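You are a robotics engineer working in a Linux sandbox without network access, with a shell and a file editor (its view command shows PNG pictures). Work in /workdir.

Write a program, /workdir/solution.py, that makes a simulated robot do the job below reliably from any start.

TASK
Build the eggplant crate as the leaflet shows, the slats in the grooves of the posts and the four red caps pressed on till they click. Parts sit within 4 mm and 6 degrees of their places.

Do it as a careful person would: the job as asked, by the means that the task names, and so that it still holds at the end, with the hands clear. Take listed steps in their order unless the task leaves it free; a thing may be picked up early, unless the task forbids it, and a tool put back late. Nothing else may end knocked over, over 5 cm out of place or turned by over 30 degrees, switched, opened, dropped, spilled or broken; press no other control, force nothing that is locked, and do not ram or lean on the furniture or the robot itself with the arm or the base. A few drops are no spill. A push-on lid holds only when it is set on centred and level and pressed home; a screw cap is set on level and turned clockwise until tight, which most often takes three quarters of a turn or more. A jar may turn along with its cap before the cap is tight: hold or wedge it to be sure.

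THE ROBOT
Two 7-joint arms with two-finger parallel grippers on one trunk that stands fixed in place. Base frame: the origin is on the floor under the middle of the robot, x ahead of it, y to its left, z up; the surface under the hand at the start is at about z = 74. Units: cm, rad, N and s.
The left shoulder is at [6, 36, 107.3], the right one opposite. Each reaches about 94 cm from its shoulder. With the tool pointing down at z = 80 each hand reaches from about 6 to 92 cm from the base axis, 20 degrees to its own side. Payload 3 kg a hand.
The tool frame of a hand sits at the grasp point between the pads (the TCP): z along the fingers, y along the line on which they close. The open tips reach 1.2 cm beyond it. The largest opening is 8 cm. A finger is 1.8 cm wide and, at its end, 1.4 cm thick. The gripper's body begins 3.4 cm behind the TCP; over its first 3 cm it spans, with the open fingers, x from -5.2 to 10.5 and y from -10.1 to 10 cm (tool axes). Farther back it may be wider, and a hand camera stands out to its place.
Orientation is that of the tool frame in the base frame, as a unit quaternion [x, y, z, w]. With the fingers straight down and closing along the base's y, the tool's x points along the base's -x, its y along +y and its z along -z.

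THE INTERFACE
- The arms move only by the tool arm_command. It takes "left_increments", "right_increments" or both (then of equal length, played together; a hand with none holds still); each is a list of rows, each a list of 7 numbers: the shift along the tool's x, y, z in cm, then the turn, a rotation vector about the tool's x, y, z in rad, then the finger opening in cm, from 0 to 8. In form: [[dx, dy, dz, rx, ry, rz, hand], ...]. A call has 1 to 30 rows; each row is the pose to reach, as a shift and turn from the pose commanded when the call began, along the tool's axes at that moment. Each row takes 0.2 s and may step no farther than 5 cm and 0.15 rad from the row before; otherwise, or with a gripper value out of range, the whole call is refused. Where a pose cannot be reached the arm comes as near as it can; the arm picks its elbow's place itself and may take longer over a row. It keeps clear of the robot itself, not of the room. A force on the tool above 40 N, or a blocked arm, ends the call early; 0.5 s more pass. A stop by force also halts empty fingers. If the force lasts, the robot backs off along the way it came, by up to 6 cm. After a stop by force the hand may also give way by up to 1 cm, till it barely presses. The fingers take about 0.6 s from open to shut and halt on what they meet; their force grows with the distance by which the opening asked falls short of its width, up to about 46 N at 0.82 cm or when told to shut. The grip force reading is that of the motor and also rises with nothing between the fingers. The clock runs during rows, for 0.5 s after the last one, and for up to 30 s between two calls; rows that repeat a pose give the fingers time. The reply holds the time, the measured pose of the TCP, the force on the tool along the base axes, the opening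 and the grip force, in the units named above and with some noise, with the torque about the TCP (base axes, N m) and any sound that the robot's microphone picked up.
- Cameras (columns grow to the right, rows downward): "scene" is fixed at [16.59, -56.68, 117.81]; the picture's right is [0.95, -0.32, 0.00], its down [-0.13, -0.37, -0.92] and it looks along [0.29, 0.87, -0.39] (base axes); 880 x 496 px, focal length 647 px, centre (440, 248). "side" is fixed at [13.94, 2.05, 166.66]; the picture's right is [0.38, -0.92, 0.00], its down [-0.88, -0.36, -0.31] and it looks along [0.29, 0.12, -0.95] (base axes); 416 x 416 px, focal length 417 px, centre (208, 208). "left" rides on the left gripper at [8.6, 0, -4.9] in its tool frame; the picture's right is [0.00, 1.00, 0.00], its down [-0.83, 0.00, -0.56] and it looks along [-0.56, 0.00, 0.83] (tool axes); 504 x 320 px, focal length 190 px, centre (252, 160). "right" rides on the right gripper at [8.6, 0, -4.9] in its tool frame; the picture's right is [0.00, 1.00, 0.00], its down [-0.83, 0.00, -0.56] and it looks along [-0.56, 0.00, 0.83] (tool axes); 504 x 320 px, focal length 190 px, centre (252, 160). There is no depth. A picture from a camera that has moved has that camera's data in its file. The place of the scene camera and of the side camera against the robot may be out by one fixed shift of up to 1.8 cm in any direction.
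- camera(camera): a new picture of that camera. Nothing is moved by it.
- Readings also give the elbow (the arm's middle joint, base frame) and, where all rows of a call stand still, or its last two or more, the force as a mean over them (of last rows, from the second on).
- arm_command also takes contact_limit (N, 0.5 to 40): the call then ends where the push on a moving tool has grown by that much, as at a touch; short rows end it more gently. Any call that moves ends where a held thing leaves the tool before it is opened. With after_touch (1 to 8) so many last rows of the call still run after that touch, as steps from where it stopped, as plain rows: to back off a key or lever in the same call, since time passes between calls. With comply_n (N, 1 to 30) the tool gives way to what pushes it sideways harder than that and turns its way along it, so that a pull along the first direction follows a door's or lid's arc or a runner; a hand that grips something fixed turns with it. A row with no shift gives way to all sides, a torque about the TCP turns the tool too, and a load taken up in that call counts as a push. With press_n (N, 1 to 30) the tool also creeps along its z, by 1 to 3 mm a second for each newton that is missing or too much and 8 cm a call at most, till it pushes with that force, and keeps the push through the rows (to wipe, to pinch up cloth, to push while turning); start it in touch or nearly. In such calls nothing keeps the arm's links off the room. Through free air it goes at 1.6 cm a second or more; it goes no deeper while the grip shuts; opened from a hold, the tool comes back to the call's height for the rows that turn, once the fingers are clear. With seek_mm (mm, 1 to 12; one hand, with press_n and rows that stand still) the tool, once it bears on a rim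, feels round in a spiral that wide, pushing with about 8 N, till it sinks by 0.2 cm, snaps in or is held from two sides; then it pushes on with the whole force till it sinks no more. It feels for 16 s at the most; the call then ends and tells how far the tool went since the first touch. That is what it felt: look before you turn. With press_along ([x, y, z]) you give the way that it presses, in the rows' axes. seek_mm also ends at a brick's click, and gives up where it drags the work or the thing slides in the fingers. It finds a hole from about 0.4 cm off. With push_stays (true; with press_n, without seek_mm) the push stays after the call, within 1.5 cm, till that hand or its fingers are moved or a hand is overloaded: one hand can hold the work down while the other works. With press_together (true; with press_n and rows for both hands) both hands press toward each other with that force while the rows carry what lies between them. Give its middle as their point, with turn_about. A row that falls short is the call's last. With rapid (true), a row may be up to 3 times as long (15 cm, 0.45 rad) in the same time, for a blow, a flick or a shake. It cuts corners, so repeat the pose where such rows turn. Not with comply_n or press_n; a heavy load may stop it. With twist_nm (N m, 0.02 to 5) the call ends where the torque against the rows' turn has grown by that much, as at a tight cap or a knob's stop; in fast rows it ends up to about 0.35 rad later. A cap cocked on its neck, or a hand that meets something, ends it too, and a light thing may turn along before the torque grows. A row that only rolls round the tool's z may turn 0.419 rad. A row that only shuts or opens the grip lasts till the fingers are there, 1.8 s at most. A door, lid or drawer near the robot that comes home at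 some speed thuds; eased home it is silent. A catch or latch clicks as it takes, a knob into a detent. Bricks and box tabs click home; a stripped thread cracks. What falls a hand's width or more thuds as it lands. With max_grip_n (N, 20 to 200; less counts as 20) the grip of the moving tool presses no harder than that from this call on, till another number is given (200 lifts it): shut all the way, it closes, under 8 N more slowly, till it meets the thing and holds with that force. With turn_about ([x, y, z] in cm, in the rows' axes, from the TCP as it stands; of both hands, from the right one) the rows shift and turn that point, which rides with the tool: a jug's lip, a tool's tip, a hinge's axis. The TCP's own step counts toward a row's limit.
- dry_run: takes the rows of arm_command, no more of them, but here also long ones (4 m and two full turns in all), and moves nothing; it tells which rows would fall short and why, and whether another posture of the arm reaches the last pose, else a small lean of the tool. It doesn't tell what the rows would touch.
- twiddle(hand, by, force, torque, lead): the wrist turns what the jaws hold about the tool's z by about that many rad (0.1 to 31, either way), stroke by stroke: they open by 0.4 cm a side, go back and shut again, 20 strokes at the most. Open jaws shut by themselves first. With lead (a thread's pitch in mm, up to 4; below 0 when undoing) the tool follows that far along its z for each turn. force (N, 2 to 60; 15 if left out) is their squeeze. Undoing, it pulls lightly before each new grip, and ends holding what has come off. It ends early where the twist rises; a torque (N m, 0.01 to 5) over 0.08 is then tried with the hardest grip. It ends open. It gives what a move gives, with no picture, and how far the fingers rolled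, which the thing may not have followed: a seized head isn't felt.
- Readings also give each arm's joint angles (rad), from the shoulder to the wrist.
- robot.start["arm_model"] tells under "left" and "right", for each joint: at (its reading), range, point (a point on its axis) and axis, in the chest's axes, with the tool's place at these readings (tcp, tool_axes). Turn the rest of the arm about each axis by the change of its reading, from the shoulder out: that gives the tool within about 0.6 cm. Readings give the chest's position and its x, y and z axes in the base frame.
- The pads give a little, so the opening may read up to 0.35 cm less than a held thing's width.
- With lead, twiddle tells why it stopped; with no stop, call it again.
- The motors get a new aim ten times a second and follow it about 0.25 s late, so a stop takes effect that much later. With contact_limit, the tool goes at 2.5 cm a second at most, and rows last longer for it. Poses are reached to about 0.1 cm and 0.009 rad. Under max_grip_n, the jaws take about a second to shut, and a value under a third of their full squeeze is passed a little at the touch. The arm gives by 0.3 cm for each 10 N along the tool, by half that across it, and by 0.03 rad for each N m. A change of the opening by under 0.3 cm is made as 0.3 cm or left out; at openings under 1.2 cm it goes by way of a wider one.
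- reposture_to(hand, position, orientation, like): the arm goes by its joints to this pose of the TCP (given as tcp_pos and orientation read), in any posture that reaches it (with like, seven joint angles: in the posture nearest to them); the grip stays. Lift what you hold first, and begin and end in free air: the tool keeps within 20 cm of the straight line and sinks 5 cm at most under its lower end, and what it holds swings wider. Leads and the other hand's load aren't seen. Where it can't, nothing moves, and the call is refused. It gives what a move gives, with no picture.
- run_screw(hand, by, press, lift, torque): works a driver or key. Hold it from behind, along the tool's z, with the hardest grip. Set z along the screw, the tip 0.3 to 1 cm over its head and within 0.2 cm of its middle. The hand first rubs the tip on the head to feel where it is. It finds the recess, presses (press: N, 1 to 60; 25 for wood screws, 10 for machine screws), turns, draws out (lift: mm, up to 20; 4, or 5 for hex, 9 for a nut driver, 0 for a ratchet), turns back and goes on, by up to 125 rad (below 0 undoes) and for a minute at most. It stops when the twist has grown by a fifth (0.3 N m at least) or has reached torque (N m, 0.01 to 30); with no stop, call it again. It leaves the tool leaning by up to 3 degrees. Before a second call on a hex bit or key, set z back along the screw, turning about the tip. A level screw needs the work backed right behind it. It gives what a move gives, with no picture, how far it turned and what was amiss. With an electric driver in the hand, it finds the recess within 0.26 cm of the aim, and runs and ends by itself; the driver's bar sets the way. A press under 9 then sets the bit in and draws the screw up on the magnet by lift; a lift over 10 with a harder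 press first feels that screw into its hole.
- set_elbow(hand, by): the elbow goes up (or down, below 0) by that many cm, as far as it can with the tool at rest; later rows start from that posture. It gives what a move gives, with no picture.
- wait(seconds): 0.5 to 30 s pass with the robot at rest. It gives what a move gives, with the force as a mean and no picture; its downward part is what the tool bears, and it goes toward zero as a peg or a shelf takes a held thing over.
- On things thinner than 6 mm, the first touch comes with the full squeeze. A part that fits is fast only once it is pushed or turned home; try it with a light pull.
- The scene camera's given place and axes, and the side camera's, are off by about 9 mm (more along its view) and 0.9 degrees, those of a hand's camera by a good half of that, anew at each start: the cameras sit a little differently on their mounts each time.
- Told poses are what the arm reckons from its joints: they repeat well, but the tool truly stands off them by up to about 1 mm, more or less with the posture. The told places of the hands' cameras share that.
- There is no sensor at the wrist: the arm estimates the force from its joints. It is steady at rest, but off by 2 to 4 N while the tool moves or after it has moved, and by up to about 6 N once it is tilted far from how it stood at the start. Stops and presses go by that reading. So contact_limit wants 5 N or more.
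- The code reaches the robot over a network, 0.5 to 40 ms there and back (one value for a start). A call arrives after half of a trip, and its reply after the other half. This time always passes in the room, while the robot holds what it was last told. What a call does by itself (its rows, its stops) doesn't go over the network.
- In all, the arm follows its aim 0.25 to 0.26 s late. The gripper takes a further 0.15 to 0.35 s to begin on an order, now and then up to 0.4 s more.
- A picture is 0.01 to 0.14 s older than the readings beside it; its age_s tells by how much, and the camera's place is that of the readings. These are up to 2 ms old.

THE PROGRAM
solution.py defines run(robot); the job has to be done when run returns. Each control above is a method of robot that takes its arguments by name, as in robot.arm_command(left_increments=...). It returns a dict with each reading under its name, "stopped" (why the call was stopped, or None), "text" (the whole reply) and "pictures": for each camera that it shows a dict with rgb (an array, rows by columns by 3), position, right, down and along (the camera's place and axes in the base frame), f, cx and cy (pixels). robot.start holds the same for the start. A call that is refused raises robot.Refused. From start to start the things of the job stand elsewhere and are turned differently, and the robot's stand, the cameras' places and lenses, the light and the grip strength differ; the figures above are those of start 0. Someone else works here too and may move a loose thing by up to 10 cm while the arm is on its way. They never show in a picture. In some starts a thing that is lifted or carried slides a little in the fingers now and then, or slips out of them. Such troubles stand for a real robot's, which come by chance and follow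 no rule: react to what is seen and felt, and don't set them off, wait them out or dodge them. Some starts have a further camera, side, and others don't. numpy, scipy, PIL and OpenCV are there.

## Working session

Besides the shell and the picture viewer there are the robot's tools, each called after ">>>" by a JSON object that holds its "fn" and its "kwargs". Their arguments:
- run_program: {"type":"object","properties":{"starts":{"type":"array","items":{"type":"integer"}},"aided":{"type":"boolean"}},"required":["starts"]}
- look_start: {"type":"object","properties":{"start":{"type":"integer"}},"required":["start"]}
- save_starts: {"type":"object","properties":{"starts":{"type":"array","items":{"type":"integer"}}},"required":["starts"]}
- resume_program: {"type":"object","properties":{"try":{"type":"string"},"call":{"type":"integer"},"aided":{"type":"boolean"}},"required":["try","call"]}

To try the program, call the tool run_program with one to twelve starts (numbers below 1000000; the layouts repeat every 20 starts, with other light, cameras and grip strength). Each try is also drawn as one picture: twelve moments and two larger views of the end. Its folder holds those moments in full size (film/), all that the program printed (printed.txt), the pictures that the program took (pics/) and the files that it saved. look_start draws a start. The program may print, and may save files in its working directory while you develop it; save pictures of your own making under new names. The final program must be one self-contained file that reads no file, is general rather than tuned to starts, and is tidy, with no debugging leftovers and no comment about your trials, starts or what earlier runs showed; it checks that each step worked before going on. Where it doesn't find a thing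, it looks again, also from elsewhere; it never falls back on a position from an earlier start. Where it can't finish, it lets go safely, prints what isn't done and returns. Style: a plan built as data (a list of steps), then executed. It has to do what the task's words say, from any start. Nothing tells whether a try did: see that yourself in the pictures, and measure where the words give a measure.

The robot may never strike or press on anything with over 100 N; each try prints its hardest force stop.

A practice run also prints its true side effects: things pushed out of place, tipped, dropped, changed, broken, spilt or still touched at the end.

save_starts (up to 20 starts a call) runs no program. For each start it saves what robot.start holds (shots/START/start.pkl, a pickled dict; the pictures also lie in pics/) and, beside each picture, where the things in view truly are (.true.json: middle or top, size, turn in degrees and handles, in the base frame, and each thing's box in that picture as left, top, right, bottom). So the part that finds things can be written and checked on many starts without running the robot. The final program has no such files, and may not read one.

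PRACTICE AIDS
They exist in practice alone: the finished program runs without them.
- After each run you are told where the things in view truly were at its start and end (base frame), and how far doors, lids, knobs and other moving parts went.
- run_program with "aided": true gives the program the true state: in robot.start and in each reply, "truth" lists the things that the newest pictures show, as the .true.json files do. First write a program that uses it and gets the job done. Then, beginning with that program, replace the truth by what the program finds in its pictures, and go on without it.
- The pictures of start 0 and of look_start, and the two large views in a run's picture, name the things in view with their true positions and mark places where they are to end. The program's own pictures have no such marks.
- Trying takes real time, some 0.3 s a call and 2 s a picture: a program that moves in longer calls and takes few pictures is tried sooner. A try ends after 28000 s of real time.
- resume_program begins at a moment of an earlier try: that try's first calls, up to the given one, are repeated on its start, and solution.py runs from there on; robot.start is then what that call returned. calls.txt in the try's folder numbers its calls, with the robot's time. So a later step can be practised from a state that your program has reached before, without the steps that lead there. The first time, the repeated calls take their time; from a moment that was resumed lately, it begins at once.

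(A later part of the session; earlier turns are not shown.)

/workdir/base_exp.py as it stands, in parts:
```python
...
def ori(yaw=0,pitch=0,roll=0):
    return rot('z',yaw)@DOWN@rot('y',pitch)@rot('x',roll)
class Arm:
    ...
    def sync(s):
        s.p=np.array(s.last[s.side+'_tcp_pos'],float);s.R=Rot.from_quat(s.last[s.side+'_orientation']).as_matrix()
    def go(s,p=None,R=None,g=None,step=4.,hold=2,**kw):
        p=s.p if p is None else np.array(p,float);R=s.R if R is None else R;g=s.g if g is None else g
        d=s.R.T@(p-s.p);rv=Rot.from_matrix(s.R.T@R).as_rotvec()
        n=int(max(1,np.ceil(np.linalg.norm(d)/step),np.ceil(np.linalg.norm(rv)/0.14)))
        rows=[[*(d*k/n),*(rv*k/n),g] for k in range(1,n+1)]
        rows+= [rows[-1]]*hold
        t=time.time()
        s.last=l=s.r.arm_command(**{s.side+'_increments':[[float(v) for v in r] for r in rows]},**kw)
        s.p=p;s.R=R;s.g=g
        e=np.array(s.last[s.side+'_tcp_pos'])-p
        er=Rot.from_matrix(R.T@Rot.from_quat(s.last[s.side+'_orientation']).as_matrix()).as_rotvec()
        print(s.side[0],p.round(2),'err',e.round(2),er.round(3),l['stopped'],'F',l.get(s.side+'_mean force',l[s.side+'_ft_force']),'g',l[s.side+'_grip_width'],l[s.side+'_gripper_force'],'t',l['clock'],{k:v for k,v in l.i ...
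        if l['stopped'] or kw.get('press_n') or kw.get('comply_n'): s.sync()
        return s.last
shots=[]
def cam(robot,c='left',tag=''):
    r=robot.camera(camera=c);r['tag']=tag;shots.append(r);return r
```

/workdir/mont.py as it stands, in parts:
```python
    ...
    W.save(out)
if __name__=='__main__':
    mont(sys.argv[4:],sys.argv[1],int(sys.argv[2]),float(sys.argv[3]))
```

View /workdir/v/a.png

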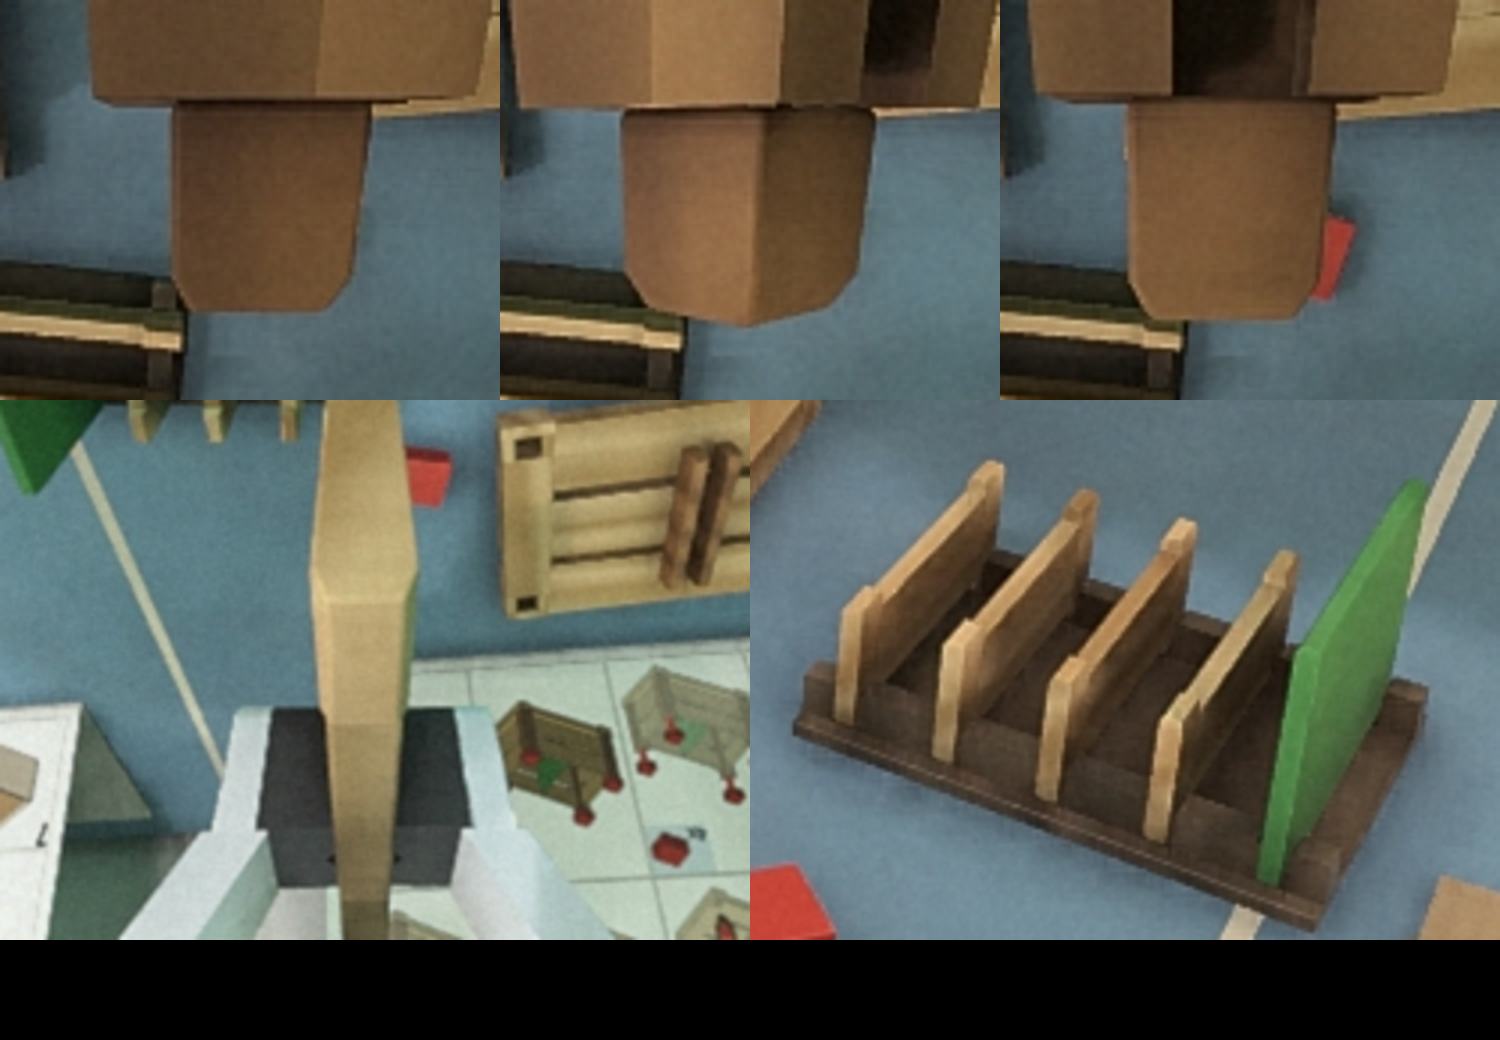

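```bash
cd /workdir; python3 - <<'E'
import cv2,numpy as np,json
for s in range(20):
    o=[]
    for c in ('left','right'):
        im=cv2.imread(f'shots/{s}/pics/000_{c}.png').astype(np.float32); g=im.mean(2)
        a=cv2.GaussianBlur(g,(0,0),0.7);b=cv2.GaussianBlur(g,(0,0),2)
        ga=np.hypot(*np.gradient(a));gb=np.hypot(*np.gradient(b))
        j=json.load(open(f'shots/{s}/pics/000_{c}.json'))
        o.append('%s sharp %.2f noise %.2f mean %.0f f %.1f %s'%(c,np.percentile(ga,99)/np.percentile(gb,99),np.median(abs(g-b)),g.mean(),j['f'],im.shape[:2]))
    print(s,' | '.join(o))
E
python3 - <<'E'
import pickle,numpy as np
from scipy.spatial.transform import Rotation as Rot
for s in range(0,20,3):
    st=pickle.load(open(f'/workdir/shots/{s}/start.pkl','rb'))
    for c in ('left','right'):
        p=st['pictures'][c];R=Rot.from_quat(st[c+'_orientation']).as_matrix()
        print(s,c,(R.T@(p['position']-st[c+'_tcp_pos'])).round(2),(R.T@p['along']).round(3),(R.T@p['right']).round(3))
E
```

```text
0 left sharp 1.97 noise 2.01 mean 116 f 189.6 (320, 504) | right sharp 2.56 noise 2.18 mean 109 f 189.6 (320, 504)
1 left sharp 2.20 noise 2.21 mean 126 f 189.6 (320, 504) | right sharp 2.29 noise 1.75 mean 124 f 189.6 (320, 504)
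2 left sharp 2.21 noise 1.29 mean 134 f 189.6 (320, 504) | right sharp 1.79 noise 2.31 mean 126 f 189.6 (320, 504)
3 left sharp 2.63 noise 1.98 mean 100 f 189.6 (320, 504) | right sharp 2.07 noise 2.06 mean 100 f 189.6 (320, 504)
4 left sharp 1.82 noise 1.29 mean 108 f 189.6 (320, 504) | right sharp 2.19 noise 2.01 mean 92 f 189.6 (320, 504)
5 left sharp 2.42 noise 2.18 mean 103 f 189.6 (320, 504) | right sharp 2.23 noise 2.30 mean 123 f 189.6 (320, 504)
6 left sharp 2.39 noise 1.54 mean 117 f 189.6 (320, 504) | right sharp 2.28 noise 2.83 mean 118 f 189.6 (320, 504)
7 left sharp 2.16 noise 1.41 mean 99 f 189.6 (320, 504) | right sharp 2.15 noise 1.71 mean 114 f 189.6 (320, 504)
8 left sharp 1.93 noise 2.01 mean 106 f 189.6 (320, 504) | right sharp 2.46 noise 2.36 mean 105 f 189.6 (320, 504)
9 left sharp 2.21 noise 1.32 mean 112 f 189.6 (320, 504) | right sharp 1.85 noise 1.84 mean 119 f 189.6 (320, 504)
10 left sharp 2.16 noise 1.37 mean 114 f 189.6 (320, 504) | right sharp 1.96 noise 1.79 mean 113 f 189.6 (320, 504)
11 left sharp 2.46 noise 1.45 mean 127 f 189.6 (320, 504) | right sharp 2.20 noise 1.59 mean 126 f 189.6 (320, 504)
12 left sharp 2.24 noise 1.32 mean 104 f 189.6 (320, 504) | right sharp 2.27 noise 2.70 mean 94 f 189.6 (320, 504)
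13 left sharp 2.47 noise 1.38 mean 119 f 189.6 (320, 504) | right sharp 2.46 noise 1.95 mean 130 f 189.6 (320, 504)
14 left sharp 2.01 noise 1.73 mean 132 f 189.6 (320, 504) | right sharp 1.98 noise 1.37 mean 130 f 189.6 (320, 504)
15 left sharp 2.25 noise 2.35 mean 153 f 189.6 (320, 504) | right sharp 2.11 noise 1.51 mean 133 f 189.6 (320, 504)
16 left sharp 1.97 noise 1.26 mean 125 f 189.6 (320, 504) | right sharp 2.13 noise 1.53 mean 117 f 189.6 (320, 504)
17 left sharp 2.15 noise 2.55 mean 144 f 189.6 (320, 504) | right sharp 1.84 noise 1.85 mean 94 f 189.6 (320, 504)
18 left sharp 1.96 noise 1.19 mean 124 f 189.6 (320, 504) | right sharp 2.20 noise 1.86 mean 139 f 189.6 (320, 504)
19 left sharp 2.24 noise 2.58 mean 126 f 189.6 (320, 504) | right sharp 1.95 noise 1.74 mean 136 f 189.6 (320, 504)
0 left [ 8.62  0.04 -4.91] [-0.563 -0.001  0.827] [-0.001  1.     0.   ]
0 right [ 8.53  0.   -4.81] [-0.563 -0.001  0.826] [-0.002  1.     0.   ]
3 left [ 8.56 -0.02 -4.89] [-0.562 -0.003  0.827] [-0.002  1.     0.002]
3 right [ 8.66 -0.03 -4.83] [-0.562 -0.001  0.827] [-0.     1.     0.002]
6 left [ 8.59  0.02 -4.89] [-0.562  0.     0.827] [-0.001  1.    -0.001]
6 right [ 8.53  0.   -4.85] [-0.562  0.     0.828] [-0.001  1.    -0.001]
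9 left [ 8.68 -0.02 -4.9 ] [-0.562 -0.     0.827] [0. 1. 0.]
9 right [ 8.59  0.05 -4.82] [-0.563 -0.     0.826] [0.    1.    0.001]
12 left [ 8.59  0.03 -4.9 ] [-0.561  0.001  0.828] [ 0.     1.    -0.001]
12 right [ 8.56 -0.02 -4.87] [-0.561  0.002  0.828] [ 0.     1.    -0.002]
15 left [ 8.62 -0.06 -4.91] [-0.562  0.001  0.827] [ 0.001  1.    -0.   ]
15 right [ 8.65  0.01 -4.79] [-0.562  0.     0.827] [-0.     1.    -0.001]
18 left [ 8.62 -0.04 -4.89] [-0.563 -0.002  0.827] [-0.001  1.     0.002]
18 right [ 8.63  0.03 -4.84] [-0.562 -0.001  0.827] [0.001 1.    0.002]
```

```bash
cd /workdir; python3 - <<'E'
s=open('base_exp.py').read()
s=s.replace("""        if l['stopped'] or kw.get('press_n') or kw.get('comply_n'): s.sync()
""","""        print('      q',l[s.side+'_joint angles'],'elbow',l[s.side+'_elbow'])
        log.append((s.side,p,R,{k:v for k,v in l.items() if k!='pictures'}))
        if l['stopped'] or kw.get('press_n') or kw.get('comply_n'): s.sync()
        if l['stopped'] and 'blocked' in l['stopped']: raise RuntimeError(l['stopped'])
        if abs(l[s.side+'_elbow'][1])>46:
            s.last=l=s.r.set_elbow(hand=s.side,by=20); print('   set_elbow ->',l[s.side+'_elbow'],l[s.side+'_joint angles'],l['clock'],l['text'].split('\\n')[-3:])
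""").replace("shots=[]","shots=[];log=[]").replace("r['tag']=tag;","r['tag']=tag;r['state']=log[-1][3];")
s+='''
CAM=np.array([8.6,0,-4.9]);AX=np.array([-0.5625,0,0.8268])
def view(A,robot,tgt,dist,yaw,pitch=0,roll=0,tag='',zmin=87.5):
    R=ori(yaw,pitch,roll);p=np.array(tgt,float)-R@(AX*dist)-R@CAM
    p[2]=max(p[2],zmin)
    A.go(p,R);return cam(robot,A.side,tag)
'''
open('base_exp.py','w').write(s)
E
cat base_exp.py > solution.py; cat >> solution.py <<'E'
def run(robot):
  try:
    L=Arm(robot,'left');Rr=Arm(robot,'right')
    Rr.go([42,-40,105],ori(0))
    L.go([50,21,108],ori(0,20));cam(robot,tag='survey')
    F=[58.2,21.5,75.6]
    for yaw,pitch,roll,d in [(0,0,0,30),(0,20,0,22),(45,10,0,24),(80,10,0,24),(0,0,15,24),(0,0,-15,24),(-45,10,0,24),(-90,20,0,22),(-90,0,0,26),(-135,10,0,24),(-170,15,0,24)]:
        view(L,robot,F,d,yaw,pitch,roll,'floor',90)
    L.go([55,21,95],ori(-90))
    # close views of floor
    L.go([60,16,83],ori(-90,10));cam(robot,tag='floor')
    L.go([60,9,85],ori(-90,10));cam(robot,tag='floor')
    L.go([60,20,83],ori(-90,10));cam(robot,tag='floor')
    L.go([60,20,92],ori(-90,10))
    L.go([60,21,92],ori(0,0)); L.go([62,21,84],ori(0,0));cam(robot,tag='floor'); L.go([60,21,95],ori(0,0))
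    P=[43.5,22,84]
    for yaw,pitch,roll,d in [(0,0,0,14),(0,25,0,12),(45,10,0,14),(75,15,0,14),(-45,10,0,14),(-90,20,0,12),(-135,10,0,14),(-175,0,0,14),(-175,20,0,12)]:
        view(L,robot,P,d,yaw,pitch,roll,'posts',89)
    S=[50.5,-1,78]
    L.go([50,10,95],ori(-135,10))
    for yaw,pitch,roll,d in [(-170,10,0,16),(-135,10,0,16),(-90,0,0,16),(-90,25,0,14),(-45,10,0,16),(0,0,0,16),(0,20,0,14),(40,10,0,16)]:
        view(L,robot,S,d,yaw,pitch,roll,'short',86.5)
    L.go([50,10,95],ori(0,0))
    L.go([51,44,95],ori(0,0));cam(robot,tag='long')
    L.go([53,44,88],ori(23,10));cam(robot,tag='long')
    L.go([51,46,88],ori(80,10));cam(robot,tag='long')
    L.go([51,40,92],ori(0,10))
    L.go([53,38,88],ori(-67,10));cam(robot,tag='long')
    L.go([50,30,100],ori(0,0))
  finally:
    pickle.dump((shots,log,robot.start),open('shots.pkl','wb'))
E
```

```text
(no output)
```

>>> {"fn": "run_program", "kwargs": {"starts": [3], "aided": true}}

```text
start 3: the program ran to its end; ended at 99 s after 83 calls; force stops 0; side effects: none; picture: runs/005_start3/film.png
truly, at the start (base frame, cm): crate floor middle [58.2, 21.5, 75.6], turned -87.0 degrees; corner post middle [42.0, 29.8, 80.1], turned -79.0 degrees; corner post middle [43.0, 24.5, 80.1], turned 11.0 degrees; corner post middle [44.0, 19.2, 80.1], turned -79.0 degrees; corner post middle [44.9, 13.9, 80.1], turned -169.0 degrees; long slat middle [49.4, 50.7, 77.0], turned 23.0 degrees; short slat middle [49.4, 4.4, 77.0], turned 9.0 degrees; long slat middle [50.7, 47.6, 77.0], turned 23.0 degrees; short slat middle [50.0, 1.1, 77.0], turned 9.0 degrees; long slat middle [52.1, 44.5, 77.0], turned 23.0 degrees; short slat middle [50.5, -2.3, 77.0], turned 9.0 degrees; long slat middle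 [53.4, 41.4, 77.0], turned 23.0 degrees; short slat middle [51.1, -5.7, 77.0], turned 9.0 degrees; divider middle [51.6, -9.0, 78.9], turned 9.0 degrees; corner cap middle [36.3, 39.9, 74.8], turned 145.0 degrees; corner cap middle [39.1, -2.5, 74.8], turned -55.0 degrees
truly, at the end (base frame, cm): crate floor middle [58.2, 21.5, 75.6], turned -87.0 degrees; corner post middle [42.0, 29.8, 80.1], turned -79.0 degrees; corner post middle [43.0, 24.5, 80.1], turned 11.0 degrees; corner post middle [44.0, 19.2, 80.1], turned -79.0 degrees; corner post middle [44.9, 13.9, 80.1], turned -169.0 degrees; long slat middle [49.4, 50.7, 77.0], turned 23.0 degrees; short slat middle [49.4, 4.4, 77.0], turned 9.0 degrees; long slat middle [50.7, 47.6, 77.0], turned 23.0 degrees; short slat middle [50.0, 1.1, 77.0], turned 9.0 degrees; long slat middle [52.1, 44.5, 77.0], turned 23.0 degrees; short slat middle [50.5, -2.3, 77.0], turned 9.0 degrees; long slat middle [53.4, 41.4, 77.0], turned 23.0 degrees; short slat middle [51.1, -5.7, 77.0], turned 9.0 degrees; divider middle [51.6, -9.0, 78.9], turned 9.0 degrees; corner cap middle [36.3, 39.9, 74.8], turned 145.0 degrees; corner cap middle [39.1, -2.5, 74.8], turned -55.0 degrees
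 -0.76] g 8.0 0.0 t 71.1 {}
      q [0.421, 0.4, 0.267, 2.126, -0.169, 0.635, -0.77] elbow [22.99, 26.0, 133.29]
l [50.5  -4.48 86.5 ] err [-0.08  0.01  0.01] [-0.002 -0.002  0.001] None F [1.39, -0.85, -0.19] g 8.0 0.1 t 72.9 {}
      q [0.677, 0.602, 0.164, 1.73, -0.414, 1.182, -0.513] elbow [24.29, 19.51, 128.7]
l [51.24 -1.74 86.5 ] err [-0.03 -0.01  0.03] [ 0.002 -0.002  0.002] None F [-1.11, -0.57, -1.12] g 8.0 0.1 t 75.1 {}
      q [0.576, 0.487, 0.131, 1.927, -0.094, 0.908, -0.024] elbow [23.91, 23.1, 131.39]
l [50.1 -1.  86.5] err [-0.08 -0.03  0.02] [ 0.004 -0.002  0.004] None F [0.15, -1.12, -0.7] g 8.0 0.1 t 77.2 {}
      q [0.686, 0.384, 0.014, 2.133, -0.007, 0.62, 0.7] elbow [21.0, 23.6, 133.51]
l [53.46 -1.   86.5 ] err [-0.   -0.05  0.07] [0.002 0.003 0.002] None F [-0.98, 0.1, -1.86] g 8.0 0.1 t 78.8 {}
      q [0.536, 0.578, 0.082, 1.759, 0.175, 1.101, 0.508] elbow [26.39, 23.09, 129.32]
l [51.31 -0.32 86.5 ] err [-0.06  0.01 -0.01] [ 0.001 -0.002  0.002] None F [0.29, 0.34, -1.35] g 8.0 0.1 t 81.0 {}
      q [0.661, 0.412, -0.016, 2.075, 0.271, 0.71, 1.134] elbow [22.02, 23.71, 132.91]
l [50. 10. 95.] err [-0.04  0.04  0.02] [ 0.002 -0.002 -0.002] None F [0.07, -1.34, 0.28] g 8.0 0.0 t 83.2 {}
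      q [0.574, 0.061, -0.04, 2.337, 0.003, 0.742, 0.532] elbow [14.69, 30.81, 138.28]
l [51. 44. 95.] err [0.02 0.05 0.02] [ 0.002 -0.002 -0.002] None F [0.22, 0.4, -0.67] g 8.0 0.1 t 85.9 {}
      q [0.208, -0.089, -0.387, 2.515, -0.049, 0.709, -0.14] elbow [11.3, 38.1, 139.49]
l [53. 44. 88.] err [-0.01 -0.05 -0.01] [-0.001 -0.001  0.001] None F [-0.69, 0.17, -1.11] g 8.0 0.1 t 87.7 {}
      q [0.199, 0.201, -0.372, 2.351, 0.157, 0.782, 0.106] elbow [20.1, 36.21, 136.71]
l [51. 46. 88.] err [ 0.05  0.   -0.02] [-0.003  0.001  0.   ] None F [-0.68, -2.0, -1.33] g 8.0 0.1 t 90.3 {}
      q [0.204, 0.134, -0.447, 2.466, 0.358, 0.661, 0.862] elbow [18.1, 37.1, 137.61]
l [51. 40. 92.] err [ 0.05 -0.01  0.01] [-0.004  0.004 -0.002] None F [-0.28, 0.23, -1.88] g 8.0 0.1 t 93.2 {}
      q [0.243, 0.044, -0.326, 2.417, -0.005, 0.86, -0.08] elbow [15.61, 36.3, 138.5]
l [53. 38. 88.] err [-0.03 -0.02  0.04] [ 0.003 -0.003  0.003] None F [0.67, -1.38, -1.52] g 8.0 0.0 t 96.0 {}
      q [0.312, 0.141, -0.319, 2.45, -0.192, 0.632, -1.018] elbow [18.38, 34.69, 137.5]
l [ 50.  30. 100.] err [-0.04  0.03 -0.05] [ 0.    -0.002  0.002] None F [0.1, -1.31, -1.73] g 8.0 0.1 t 98.8 {}
      q [0.346, -0.22, -0.209, 2.51, -0.061, 0.846, 0.18] elbow [7.5, 37.3, 139.9]
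```

```bash
mkdir -p /workdir/src; cd /workdir; cat > src/v0.py <<'E'
import numpy as np, cv2
from scipy.spatial import ConvexHull, cKDTree
from scipy.spatial.transform import Rotation as Rot

def rot(axis, degrees):
    return Rot.from_euler(axis, degrees, degrees=True).as_matrix()

def frame(R=np.eye(3), p=(0, 0, 0)):
    T = np.eye(4); T[:3, :3] = R; T[:3, 3] = p
    return T
def upright(x, y, z, yaw):
    return frame(rot('z', yaw), (x, y, z))
def inv(T):
    return frame(T[:3, :3].T, -T[:3, :3].T @ T[:3, 3])
def apply(T, points):
    return np.asarray(points, float) @ T[:3, :3].T + T[:3, 3]
def twist(v):
    return frame(Rot.from_rotvec(v[3:]).as_matrix(), v[:3])
def untwist(T):
    return np.r_[T[:3, 3], Rot.from_matrix(T[:3, :3]).as_rotvec()]
def yaw_of(T):
    return np.degrees(np.arctan2(T[1, 0], T[0, 0]))

def box(x0, x1, y0, y1, z0, z1):
    return np.array([(x, y, z) for x in (x0, x1) for y in (y0, y1) for z in (z0, z1)], float)
def loft(*levels):
    return np.array([(x, y, z) for z, x0, x1, y0, y1 in levels for x in (x0, x1) for y in (y0, y1)], float)

class Shape:
    """A union of convex pieces, with points sampled along its outer edges."""
    def __init__(self, pieces, spacing=0.25):
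        self.pieces = [np.asarray(p, float) for p in pieces]
        planes = []
        for piece in self.pieces:
            eq = ConvexHull(piece).equations
            planes.append(eq[np.unique(eq.round(5) + 0.0, axis=0, return_index=True)[1]])
        self.planes = np.vstack(planes)
        self.first = np.cumsum([0] + [len(p) for p in planes[:-1]])
        self.corners = np.vstack(self.pieces)
        rows = []
        self.edges=[]
        for piece, eq in zip(self.pieces, planes):
            on = abs(piece @ eq[:, :3].T + eq[:, 3]) < 1e-4
            for a in range(len(eq)):
                for b in range(a):
                    ends = piece[on[:, a] & on[:, b]]
                    if len(ends) < 2: continue
                    na, nb = eq[a, :3], eq[b, :3]
                    t = np.cross(na, nb); t /= np.linalg.norm(t)
                    p0, p1 = ends[np.argmin(ends @ t)], ends[np.argmax(ends @ t)]
                    length = np.linalg.norm(p1 - p0)
                    n = int(round(length / spacing))
                    if n < 1: continue
                    pts = p0 + np.outer((np.arange(n) + 0.5) / n, p1 - p0)
                    ua, ub = np.cross(na, t), np.cross(t, nb)
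                    free = ~self.holds(pts + 0.02 * (ua + na)) & ~self.holds(pts + 0.02 * (ub + nb))
                    for p in pts[free]:
                        rows.append(np.r_[p, t, na, nb, length / n, len(self.edges), min(np.linalg.norm(p-p0),np.linalg.norm(p-p1))])
                    self.edges.append((p0,p1))
        rows = np.array(rows)
        self.points, self.tangents, self.na, self.nb = (rows[:, k:k + 3] for k in (0, 3, 6, 9))
        self.step = rows[:, 12]; self.edge = rows[:, 13].astype(int); self.room=rows[:,14]

    def holds(self, points):
        d = points @ self.planes[:, :3].T + self.planes[:, 3]
        return (np.maximum.reduceat(d, self.first, axis=1) < 0).any(1)

    def hides(self, eye, points, margin=0.03):
        """Which of the points this shape covers, seen from eye (all in the shape's frame)."""
        d0 = self.planes[:, :3] @ eye + self.planes[:, 3] + margin
        rate = (points - eye) @ self.planes[:, :3].T
        with np.errstate(divide='ignore', invalid='ignore'):
            t = -d0 / rate
        enter = np.maximum.reduceat(np.where(rate < 0, t, 0), self.first, axis=1)
        leave = np.minimum.reduceat(np.where(rate >= 0, t, 1), self.first, axis=1)
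        return (np.maximum(enter, 0) < np.minimum(leave, 1)).any(1)

class Lens:
    def __init__(self): self.fix = np.eye(4)

class View:
    def __init__(self, pic, lens):
        self.lens = lens
        self.rgb = np.ascontiguousarray(pic['rgb']).astype(np.float32)
        self.f, self.c = pic['f'], np.array([pic['cx'], pic['cy']]) - 0.5
        axes = Rot.from_matrix(np.array([pic['right'], pic['down'], pic['along']], float).T).as_matrix()
        self.told = frame(axes, pic['position'])
        self.slack = np.eye(4)
        self.soft = cv2.GaussianBlur(self.rgb, (0, 0), 0.7)
    @property
    def pose(self): return self.told @ self.lens.fix @ self.slack
    def project(self, points):
        q = apply(inv(self.pose), points)
        return self.c + self.f * q[..., :2] / np.maximum(q[..., 2:], 1e-3)
    def rays(self, px):
        px = np.asarray(px, float)
        return np.concatenate([(px - self.c) / self.f, np.ones(px.shape[:-1] + (1,))], -1) @ self.pose[:3, :3].T
    def on_plane(self, px, z):
        d = self.rays(px); e = self.pose[:3, 3]
        return e + d * ((z - e[2]) / d[..., 2:])

def sample(img, px):
    m = px.reshape(-1, px.shape[-2], 2).astype(np.float32)
    return cv2.remap(img, m, None, cv2.INTER_CUBIC, borderMode=cv2.BORDER_REPLICATE).reshape(px.shape[:-1] + img.shape[2:])

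def visible_edges(view, shape, T, others=(), gap=2.5):
    cam = view.pose
    eye = apply(inv(T), cam[:3, 3])
    to_eye = eye - shape.points
    to_eye /= np.linalg.norm(to_eye, axis=1, keepdims=True)
    fa, fb = (to_eye * shape.na).sum(1), (to_eye * shape.nb).sum(1)
    M = inv(cam) @ T
    q = apply(M, shape.points)
    z = np.maximum(q[:, 2], 1e-3)
    px = view.c + view.f * q[:, :2] / z[:, None]
    h, w = view.rgb.shape[:2]
    idx = np.flatnonzero((np.maximum(fa, fb) > 0) & (q[:, 2] > 1.5) & (px > 3).all(1) & (px < (w - 4, h - 4)).all(1))
    if len(idx): idx = idx[~shape.hides(eye, shape.points[idx], 0.002)]
    for s, To in others:
        if len(idx):
            B = inv(To)
            idx = idx[~s.hides(apply(B, cam[:3, 3]), apply(B @ T, shape.points[idx]), 0.002)]
    q, px = q[idx], px[idx]
    t = shape.tangents[idx] @ M[:3, :3].T
    d = view.f * (t[:, :2] - q[:, :2] / q[:, 2:] * t[:, 2:]) / q[:, 2:]
    scale = np.linalg.norm(d, axis=1) + 1e-9
    d /= scale[:, None]
    n = np.c_[-d[:, 1], d[:, 0]]
    outline = (fa * fb)[idx] < 0
    return idx, px, n, scale, outline

def find_edges(view, px, n, reach, prefer=None):
    s = np.arange(-reach - 1.5, reach + 1.51, 0.5)
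    t = np.c_[n[:, 1], -n[:, 0]]
    line = px[:, None] + s[None, :, None] * n[:, None]
    prof = sum(sample(view.soft, line + k * t[:, None]) for k in (-1, 0, 1)) / 3
    g = np.linalg.norm(prof[:, 2:] - prof[:, :-2], axis=2)
    s = s[1:-1]
    peak = (g[:, 1:-1] >= g[:, :-2]) & (g[:, 1:-1] > g[:, 2:])
    score = np.where(peak, np.minimum(g[:, 1:-1], 25) * np.exp(-0.5 * (s[1:-1] / (0.6 * reach)) ** 2), 0)
    k = score.argmax(1) + 1; r = np.arange(len(k))
    a, b, c = g[r, k - 1], g[r, k], g[r, k + 1]
    off = s[k] + 0.5 * np.clip(0.5 * (a - c) / np.minimum(a - 2 * b + c, -1e-6), -0.5, 0.5)
    return off, np.where(score.max(1) > 0, b, 0)

def overlay(view, things, zoom=3, crop=None):
    im = cv2.resize(view.rgb, None, fx=zoom, fy=zoom, interpolation=cv2.INTER_CUBIC).clip(0, 255).astype(np.uint8)
    for i,(s, T) in enumerate(things):
        idx, px, n, sc, o = visible_edges(view, s, T, things[:i]+things[i+1:])
        for p, oo in zip(px, o):
            u = ((p + 0.5) * zoom - 0.5) * 16
            cv2.circle(im, (int(u[0]), int(u[1])), 12, (255, 0, 255) if oo else (0, 255, 255), -1, cv2.LINE_AA, 4)
    if crop is not None:
        x0,y0,x1,y1=[int(c*zoom) for c in crop]; im=im[max(y0,0):y1,max(x0,0):x1]
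    return im
def save(name, im): cv2.imwrite(name, im[..., ::-1])
E
cat > t1.py <<'E'
import sys;sys.path.insert(0,'src')
from v0 import *
import pickle
shots,log,start=pickle.load(open('runs/005_start3/shots.pkl','rb'))
lens=Lens()
V=[View(s['pictures']['left'],lens) for s in shots]
for i,(s,v) in enumerate(zip(shots,V)):
    st=s['state'];R=Rot.from_quat(st['left_orientation']).as_matrix()
    M=inv(frame(R,st['left_tcp_pos']))@v.told
    if i%3==0: print(i,s['tag'],M[:3,3].round(2),M[:3,2].round(3),M[:3,0].round(3))
T=upright(58.2,21.5,74,-87)
g=np.stack(np.meshgrid(np.arange(-12,12,1/35),np.arange(9,-9,-1/35)),-1)
P=apply(T,np.concatenate([g,np.full(g.shape[:2]+(1,),1.6)],-1))
ims=[sample(V[k].rgb,V[k].project(P)).clip(0,255).astype(np.uint8) for k in (2,8)]
save('v/a.png',np.hstack(ims))
E
python3 t1.py
```

```text
0 survey [ 8.58 -0.06 -4.92] [-0.563 -0.001  0.826] [-0.     1.     0.001]
3 floor [ 8.61 -0.08 -4.9 ] [-0.56   0.001  0.828] [ 0.001  1.    -0.001]
6 floor [ 8.56 -0.06 -4.93] [-0.561 -0.001  0.828] [0.001 1.    0.001]
9 floor [ 8.55  0.07 -4.9 ] [-0.564 -0.001  0.826] [-0.001  1.     0.001]
12 floor [ 8.6   0.05 -4.88] [-0.564 -0.001  0.826] [0.    1.    0.001]
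15 floor [ 8.59 -0.05 -4.92] [-0.562 -0.001  0.827] [-0.     1.     0.001]
18 posts [ 8.6  -0.06 -4.9 ] [-0.56  -0.001  0.829] [-0.     1.     0.002]
21 posts [ 8.57  0.04 -4.9 ] [-0.563 -0.001  0.827] [-0.001  1.    -0.   ]
24 posts [ 8.63  0.04 -4.9 ] [-0.563 -0.     0.827] [-0.001  1.    -0.001]
27 short [ 8.54  0.03 -4.89] [-0.565 -0.001  0.825] [-0.002  1.     0.   ]
30 short [ 8.55 -0.03 -4.88] [-0.562 -0.001  0.827] [-0.     1.     0.001]
33 long [ 8.59 -0.06 -4.87] [-0.562 -0.001  0.827] [-0.001  1.     0.001]
36 long [ 8.55 -0.02 -4.9 ] [-0.564 -0.     0.826] [-0.001  1.    -0.001]
```

View /workdir/v/a.png

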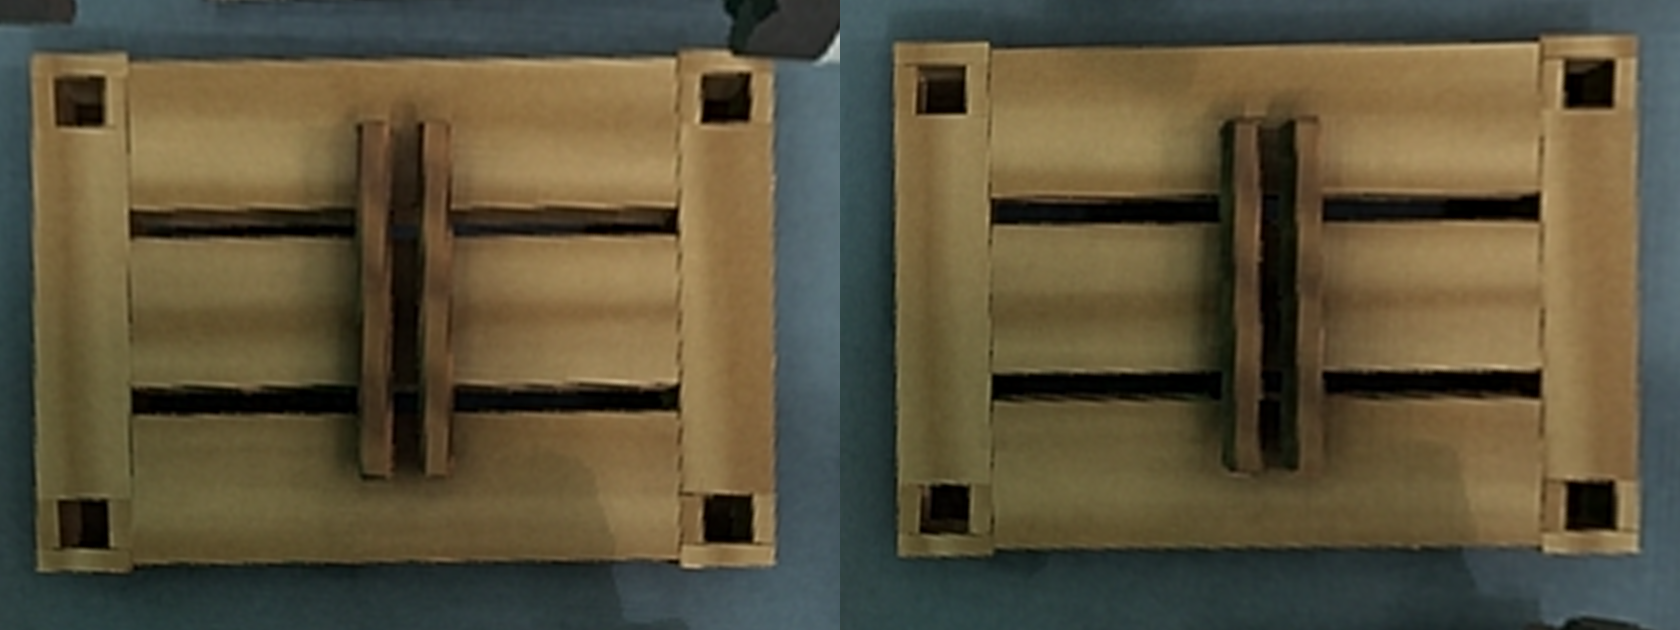

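```bash
cd /workdir; cat > src/v1.py <<'E'
from v0 import *
class Thing:
    def __init__(self, shape, T, sigma):
        self.shape, self.T, self.sigma = shape, T, np.array(sigma, float)
        self.prior = T.copy()
STAND=(3,3,0.03,0.001,0.001,0.5)
def measure(view, thing, others, reach):
    idx, px, n, scale, outline = visible_edges(view, thing.shape, thing.T, [(o.shape, o.T) for o in others if o is not thing])
    if len(idx) < 3: return None
    off, strength = find_edges(view, px, n, reach)
    edge = thing.shape.edge[idx]
    w = np.minimum(thing.shape.step[idx] * scale / 3, 1) * np.clip((strength - 3) / 10, 0, 1)
    pairs = cKDTree(px).query_pairs(4.0, output_type='ndarray')
    if len(pairs):
        i, j = pairs.T
        across = abs(((px[i] - px[j]) * n[i]).sum(1))
        near = (edge[i] != edge[j]) & (abs((n[i] * n[j]).sum(1)) > 0.9) & (across > 0.3) & (across < 2.5)
        crowded = np.zeros(len(idx), bool); crowded[i[near]] = True; crowded[j[near]] = True
        w[crowded] *= 0.15
    w[thing.shape.room[idx]*scale<1.5]*=0.3
    return dict(idx=idx, px=px, n=n, off=off, w=w, strength=strength, outline=outline, scale=scale)

def fit(views, things, fixed=(), lens=None, reaches=(6, 4, 3, 2, 2), slack=(0.04, 0.0007), verbose=False):
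    nt = len(things); base = 6 * nt
    size = base + 6 + 6 * len(views)
    for reach in reaches:
        found = [(k, i, m) for k, v in enumerate(views) for i, t in enumerate(things)
                 if (m := measure(v, t, list(things) + list(fixed), reach))]
        for it in range(4):
            H = np.zeros((size, size)); g = np.zeros(size); tot=[]
            for k, i, m in found:
                v, t = views[k], things[i]
                M = inv(v.pose) @ t.T
                p = t.shape.points[m['idx']]; q = apply(M, p); n = m['n']
                r = ((m['px'] - v.c - v.f * q[:, :2] / q[:, 2:]) * n).sum(1) + m['off']
                a = v.f / q[:, 2:] * np.c_[n, -(n * q[:, :2]).sum(1) / q[:, 2]]
                b = a @ M[:3, :3]
                Jc = -np.c_[a, np.cross(q, a)]
                J = np.c_[b, np.cross(p, b), Jc, Jc]
                w = m['w'] / (1 + (r / (0.2 * reach)) ** 2) ** 2 / 1.0 ** 2
                cols = np.r_[6 * i:6 * i + 6, base:base + 6, base + 6 + 6 * k:base + 12 + 6 * k]
                H[np.ix_(cols, cols)] += J.T @ (J * w[:, None]); g[cols] += J.T @ (w * r)
                m['r']=r; tot.append(r[m['w']>0.5])
            sig = [t.sigma for t in things] + [[0.5] * 3 + [0.015] * 3 if lens else [1e-6] * 6] + [[slack[0]] * 3 + [slack[1]] * 3] * len(views)
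            now = [untwist(inv(t.prior) @ t.T) for t in things] + [untwist(lens.fix) if lens else np.zeros(6)] + [untwist(v.slack) for v in views]
            wp = np.concatenate(sig) ** -2.0
            d = np.linalg.solve(H + np.diag(wp), g - wp * np.concatenate(now)).reshape(-1, 6)
            for t, x in zip(things, d): t.T = t.T @ twist(x)
            if lens: lens.fix = lens.fix @ twist(d[nt])
            for v, x in zip(views, d[nt + 1:]): v.slack = v.slack @ twist(x)
        if verbose:
            r=np.concatenate(tot); print(reach,len(r),'med|r| %.3f'%np.median(abs(r)),'inl %.2f'%(abs(r)<0.7).mean())
    return found

def edge_report(views, things, found, key=None, minn=15):
    """per model edge: the 2-D offset that would null its residuals"""
    acc={}
    for k,i,m in found:
        v,t=views[k],things[i];M=inv(v.pose)@t.T
        p=t.shape.points[m['idx']];q=apply(M,p);n=m['n']
        b=(v.f/q[:,2:]*np.c_[n,-(n*q[:,:2]).sum(1)/q[:,2]])@M[:3,:3]
        for e in np.unique(t.shape.edge[m['idx']]):
            s=t.shape.edge[m['idx']]==e
            acc.setdefault((id(t.shape),e),[t.shape,[],[],[]]); A=acc[(id(t.shape),e)]
            A[1].append(b[s]);A[2].append(m['r'][s]);A[3].append(m['w'][s])
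    for (sid,e),(sh,b,r,w) in acc.items():
        b,r,w=np.vstack(b),np.concatenate(r),np.concatenate(w)
        if w.sum()<minn: continue
        x=np.zeros(3)
        for c in (2,1,0.6,0.6,0.6):
            ww=w/(1+((r-b@x)/c)**2)**2
            H=b.T@(b*ww[:,None]);x=np.linalg.solve(H+np.eye(3)*30,b.T@(ww*r))
        sd=np.sqrt(np.diag(np.linalg.inv(H+np.eye(3)*30)))
        p0,p1=sh.edges[e];mid=(p0+p1)/2;ax=np.argmax(abs(p1-p0))
        if key and not key(mid,ax): continue
        print('xyz'[ax],'len %.1f'%np.linalg.norm(p1-p0),' '.join('%s=%.2f%+.3f%s'%('xyz'[a],mid[a],x[a],'?' if sd[a]>0.03 else '') if a!=ax else '(%.1f)'%mid[a] for a in range(3)),'n',int(w.sum()))
E
cat > t2.py <<'E'
import sys;sys.path.insert(0,'src')
from v1 import *
import pickle,time
def floor_shape(h=1.6,s=0.7,sx=9.5,sy=6.2):
    P=[]
    for a in (-1,1):
        P.append(box(a*8.1,a*10.9,-sy+s,sy-s,0,h))
        P.append(box(a*0.45,a*1.35,-5,5,h,3.2))
        P.append(box(-8.1,8.1,a*3.0,a*7.4,0.0,h))
        for b in (-1,1):
            P+= [box(a*8.1,a*10.9,b*(sy+s),b*7.6,0,h),box(a*8.1,a*(sx-s),b*(sy-s),b*(sy+s),0,h),box(a*(sx+s),a*10.9,b*(sy-s),b*(sy+s),0,h)]
    P.append(box(-8.1,8.1,-2.2,2.2,0.0,h))
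    return Shape(P)
if __name__=='__main__':
    shots,log,start=pickle.load(open('runs/005_start3/shots.pkl','rb'))
    lens=Lens()
    V=[View(s['pictures']['left'],lens) for s in shots]
    F=Thing(floor_shape(),upright(58.2,21.5,74,-87),(3,3,0.5,0.001,0.001,0.5))
    t=time.time()
    vs=V[1:16]
    found=fit(vs,[F],lens=lens,reaches=(8,8,6,4,3,2,2),verbose=True)
    print(time.time()-t,untwist(lens.fix).round(4),F.T[:3,3],yaw_of(F.T))
    for v in vs: print(untwist(v.slack).round(4))
    found=fit(vs,[F],lens=lens,reaches=(3,))
    edge_report(vs,[F],found,key=lambda m,a:m[0]<=0 or abs(m[0])<2)
    pickle.dump(lens.fix,open('fix3.pkl','wb'))
    save('v/a.png',overlay(V[12],[(F.shape,F.T)],3))
E
python3 t2.py
```

```text
8 8479 med|r| 1.269 inl 0.35
8 8687 med|r| 0.480 inl 0.58
6 8578 med|r| 0.256 inl 0.71
4 8374 med|r| 0.212 inl 0.77
3 8462 med|r| 0.177 inl 0.83
2 8339 med|r| 0.156 inl 0.84
2 8321 med|r| 0.152 inl 0.84
1.3107717037200928 [-0.2973  0.1478 -0.8696  0.0078 -0.0093  0.0098] [58.237019   21.4512775  74.14554831] -87.23473803387202
[-0.002  -0.0071 -0.0085  0.     -0.      0.    ]
[ 0.0037  0.0036 -0.006  -0.0001  0.     -0.    ]
[-0.0067  0.003  -0.0065 -0.0001 -0.     -0.0001]
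[ 0.0014  0.0164  0.0053 -0.0001 -0.      0.0001]
[ 0.0032 -0.0003  0.0093 -0.0001  0.0001 -0.    ]
[ 0.0005 -0.0032 -0.0091 -0.0001  0.0001  0.    ]
[ 0.0042 -0.0097  0.0131  0.      0.0001 -0.    ]
[ 0.0062  0.0084 -0.0008 -0.0001  0.     -0.    ]
[-0.016  -0.013   0.0066  0.0002 -0.0001 -0.    ]
[ 0.0086 -0.0115  0.007   0.      0.      0.    ]
[-0.0041 -0.0105  0.0046  0.0001 -0.0001 -0.    ]
[-0.0084  0.0356  0.002   0.0001 -0.0001 -0.0001]
[-0.0005  0.0121 -0.0134 -0.     -0.     -0.    ]
[ 0.0085 -0.0049 -0.0275  0.0001 -0.      0.    ]
[-0.0005 -0.0176  0.0184 -0.      0.0001  0.0001]
y len 11.0 x=-10.90-0.007 (0.0) z=1.60-0.004 n 336
x len 2.8 (-9.5) y=-5.50+0.031 z=1.60+0.016? n 43
x len 2.8 (-9.5) y=5.50-0.021? z=1.60-0.013? n 38
y len 11.0 x=-8.10-0.009 (0.0) z=1.60+0.000? n 42
y len 10.0 x=-1.35+0.145 (0.0) z=3.20-0.095 n 344
x len 0.9 (-0.9) y=-5.00+0.117? z=3.20-0.140? n 17
x len 0.9 (-0.9) y=5.00-0.059? z=3.20-0.170? n 22
y len 10.0 x=-0.45-0.039 (0.0) z=3.20-0.134 n 350
x len 16.2 (0.0) y=-7.40+0.073? z=0.00+0.047? n 112
x len 16.2 (0.0) y=-7.40+0.010 z=1.60-0.011 n 574
x len 16.2 (0.0) y=-3.00-0.011 z=1.60+0.013 n 444
x len 2.8 (-9.5) y=-7.60+0.002 z=1.60+0.006? n 82
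x len 2.8 (-9.5) y=-6.90-0.042 z=1.60+0.032? n 41
y len 1.4 x=-8.80+0.009 (-6.2) z=1.60-0.017? n 33
y len 1.4 x=-10.90-0.009 (-6.2) z=1.60-0.005? n 34
y len 1.4 x=-10.20-0.059? (-6.2) z=0.00+0.089? n 16
y len 1.4 x=-10.20-0.054 (-6.2) z=1.60+0.001? n 35
x len 2.8 (-9.5) y=6.90+0.050 z=1.60-0.008? n 45
x len 2.8 (-9.5) y=7.60+0.009 z=1.60-0.015? n 80
y len 1.4 x=-8.80+0.017 (6.2) z=1.60-0.010? n 33
y len 1.4 x=-10.90-0.003 (6.2) z=1.60-0.001? n 31
y len 1.4 x=-10.20-0.035? (6.2) z=1.60+0.010? n 26
y len 10.0 x=0.45-0.032? (0.0) z=1.60+0.005? n 18
y len 10.0 x=0.45+0.081 (0.0) z=3.20-0.160 n 368
x len 0.9 (0.9) y=-5.00-0.022 z=3.20-0.006? n 17
x len 0.9 (0.9) y=5.00-0.084? z=3.20-0.050? n 21
y len 10.0 x=1.35-0.092 (0.0) z=3.20-0.175? n 302
x len 16.2 (0.0) y=3.00+0.001 z=1.60+0.006 n 354
x len 16.2 (0.0) y=7.40+0.004 z=1.60-0.026 n 585
x len 16.2 (0.0) y=-2.20+0.005 z=1.60+0.005 n 412
x len 16.2 (0.0) y=2.20+0.002 z=1.60-0.034 n 417
x len 16.2 (0.0) y=3.00+0.060? z=0.00+0.031? n 56
x len 16.2 (0.0) y=-2.20+0.059? z=0.00+0.010? n 97
x len 16.2 (0.0) y=-3.00-0.045? z=0.00+0.093? n 131
y len 10.0 x=-1.35+0.030? (0.0) z=1.60+0.036? n 22
y len 11.0 x=-10.90-0.011? (0.0) z=0.00-0.002? n 28
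x len 16.2 (0.0) y=2.20-0.028? z=0.00+0.003? n 54
x len 16.2 (0.0) y=7.40-0.021 z=0.00+0.000? n 40
```

View /workdir/v/a.png

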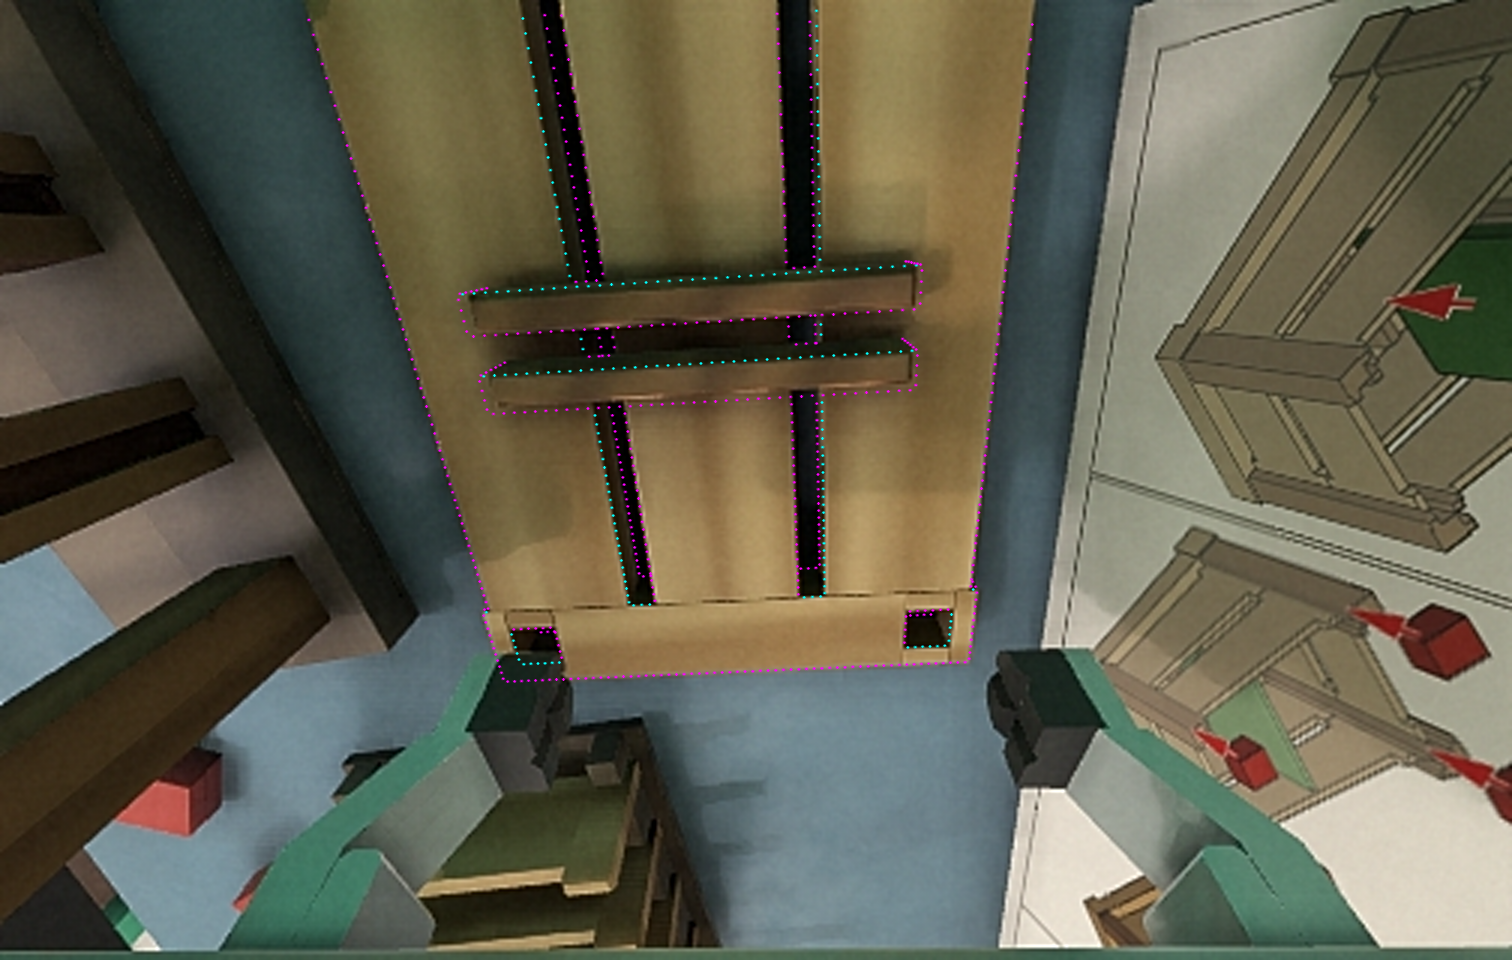

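```bash
cd /workdir; cat > t3.py <<'E'
import sys;sys.path.insert(0,'src')
from v1 import *
import pickle,time
shots,log,start=pickle.load(open('runs/005_start3/shots.pkl','rb'))
lens=Lens();lens.fix=pickle.load(open('fix3.pkl','rb'))
V=[View(s['pictures']['left'],lens) for s in shots]
def rect(v,T,z,ext,res,ax=(0,1,2)):
    g=np.stack(np.meshgrid(np.arange(ext[0],ext[1],1/res),np.arange(ext[3],ext[2],-1/res)),-1)
    P=np.zeros(g.shape[:2]+(3,));P[...,ax[0]]=g[...,0];P[...,ax[1]]=g[...,1];P[...,ax[2]]=z
    im=np.ascontiguousarray((sample(v.rgb,v.project(apply(T,P)))*1.3).clip(0,255).astype(np.uint8))
    for x in np.arange(np.ceil(ext[0]),ext[1]):
        for y in np.arange(np.ceil(ext[2]),ext[3]):
            cv2.circle(im,(int((x-ext[0])*res),int((ext[3]-y)*res)),2,(0,255,255),-1)
    return im
if __name__=='__main__':
    T=upright(43.0,24.5,74,11)
    ims=[rect(V[k],T,11.62,(-2,2,-2,2),95) for k in (16,17,18,19,21,22,23,24)]
    save('v/a.png',np.vstack([np.hstack(ims[:4]),np.hstack(ims[4:])]))
E
python3 t3.py
```

```text
(no output)
```

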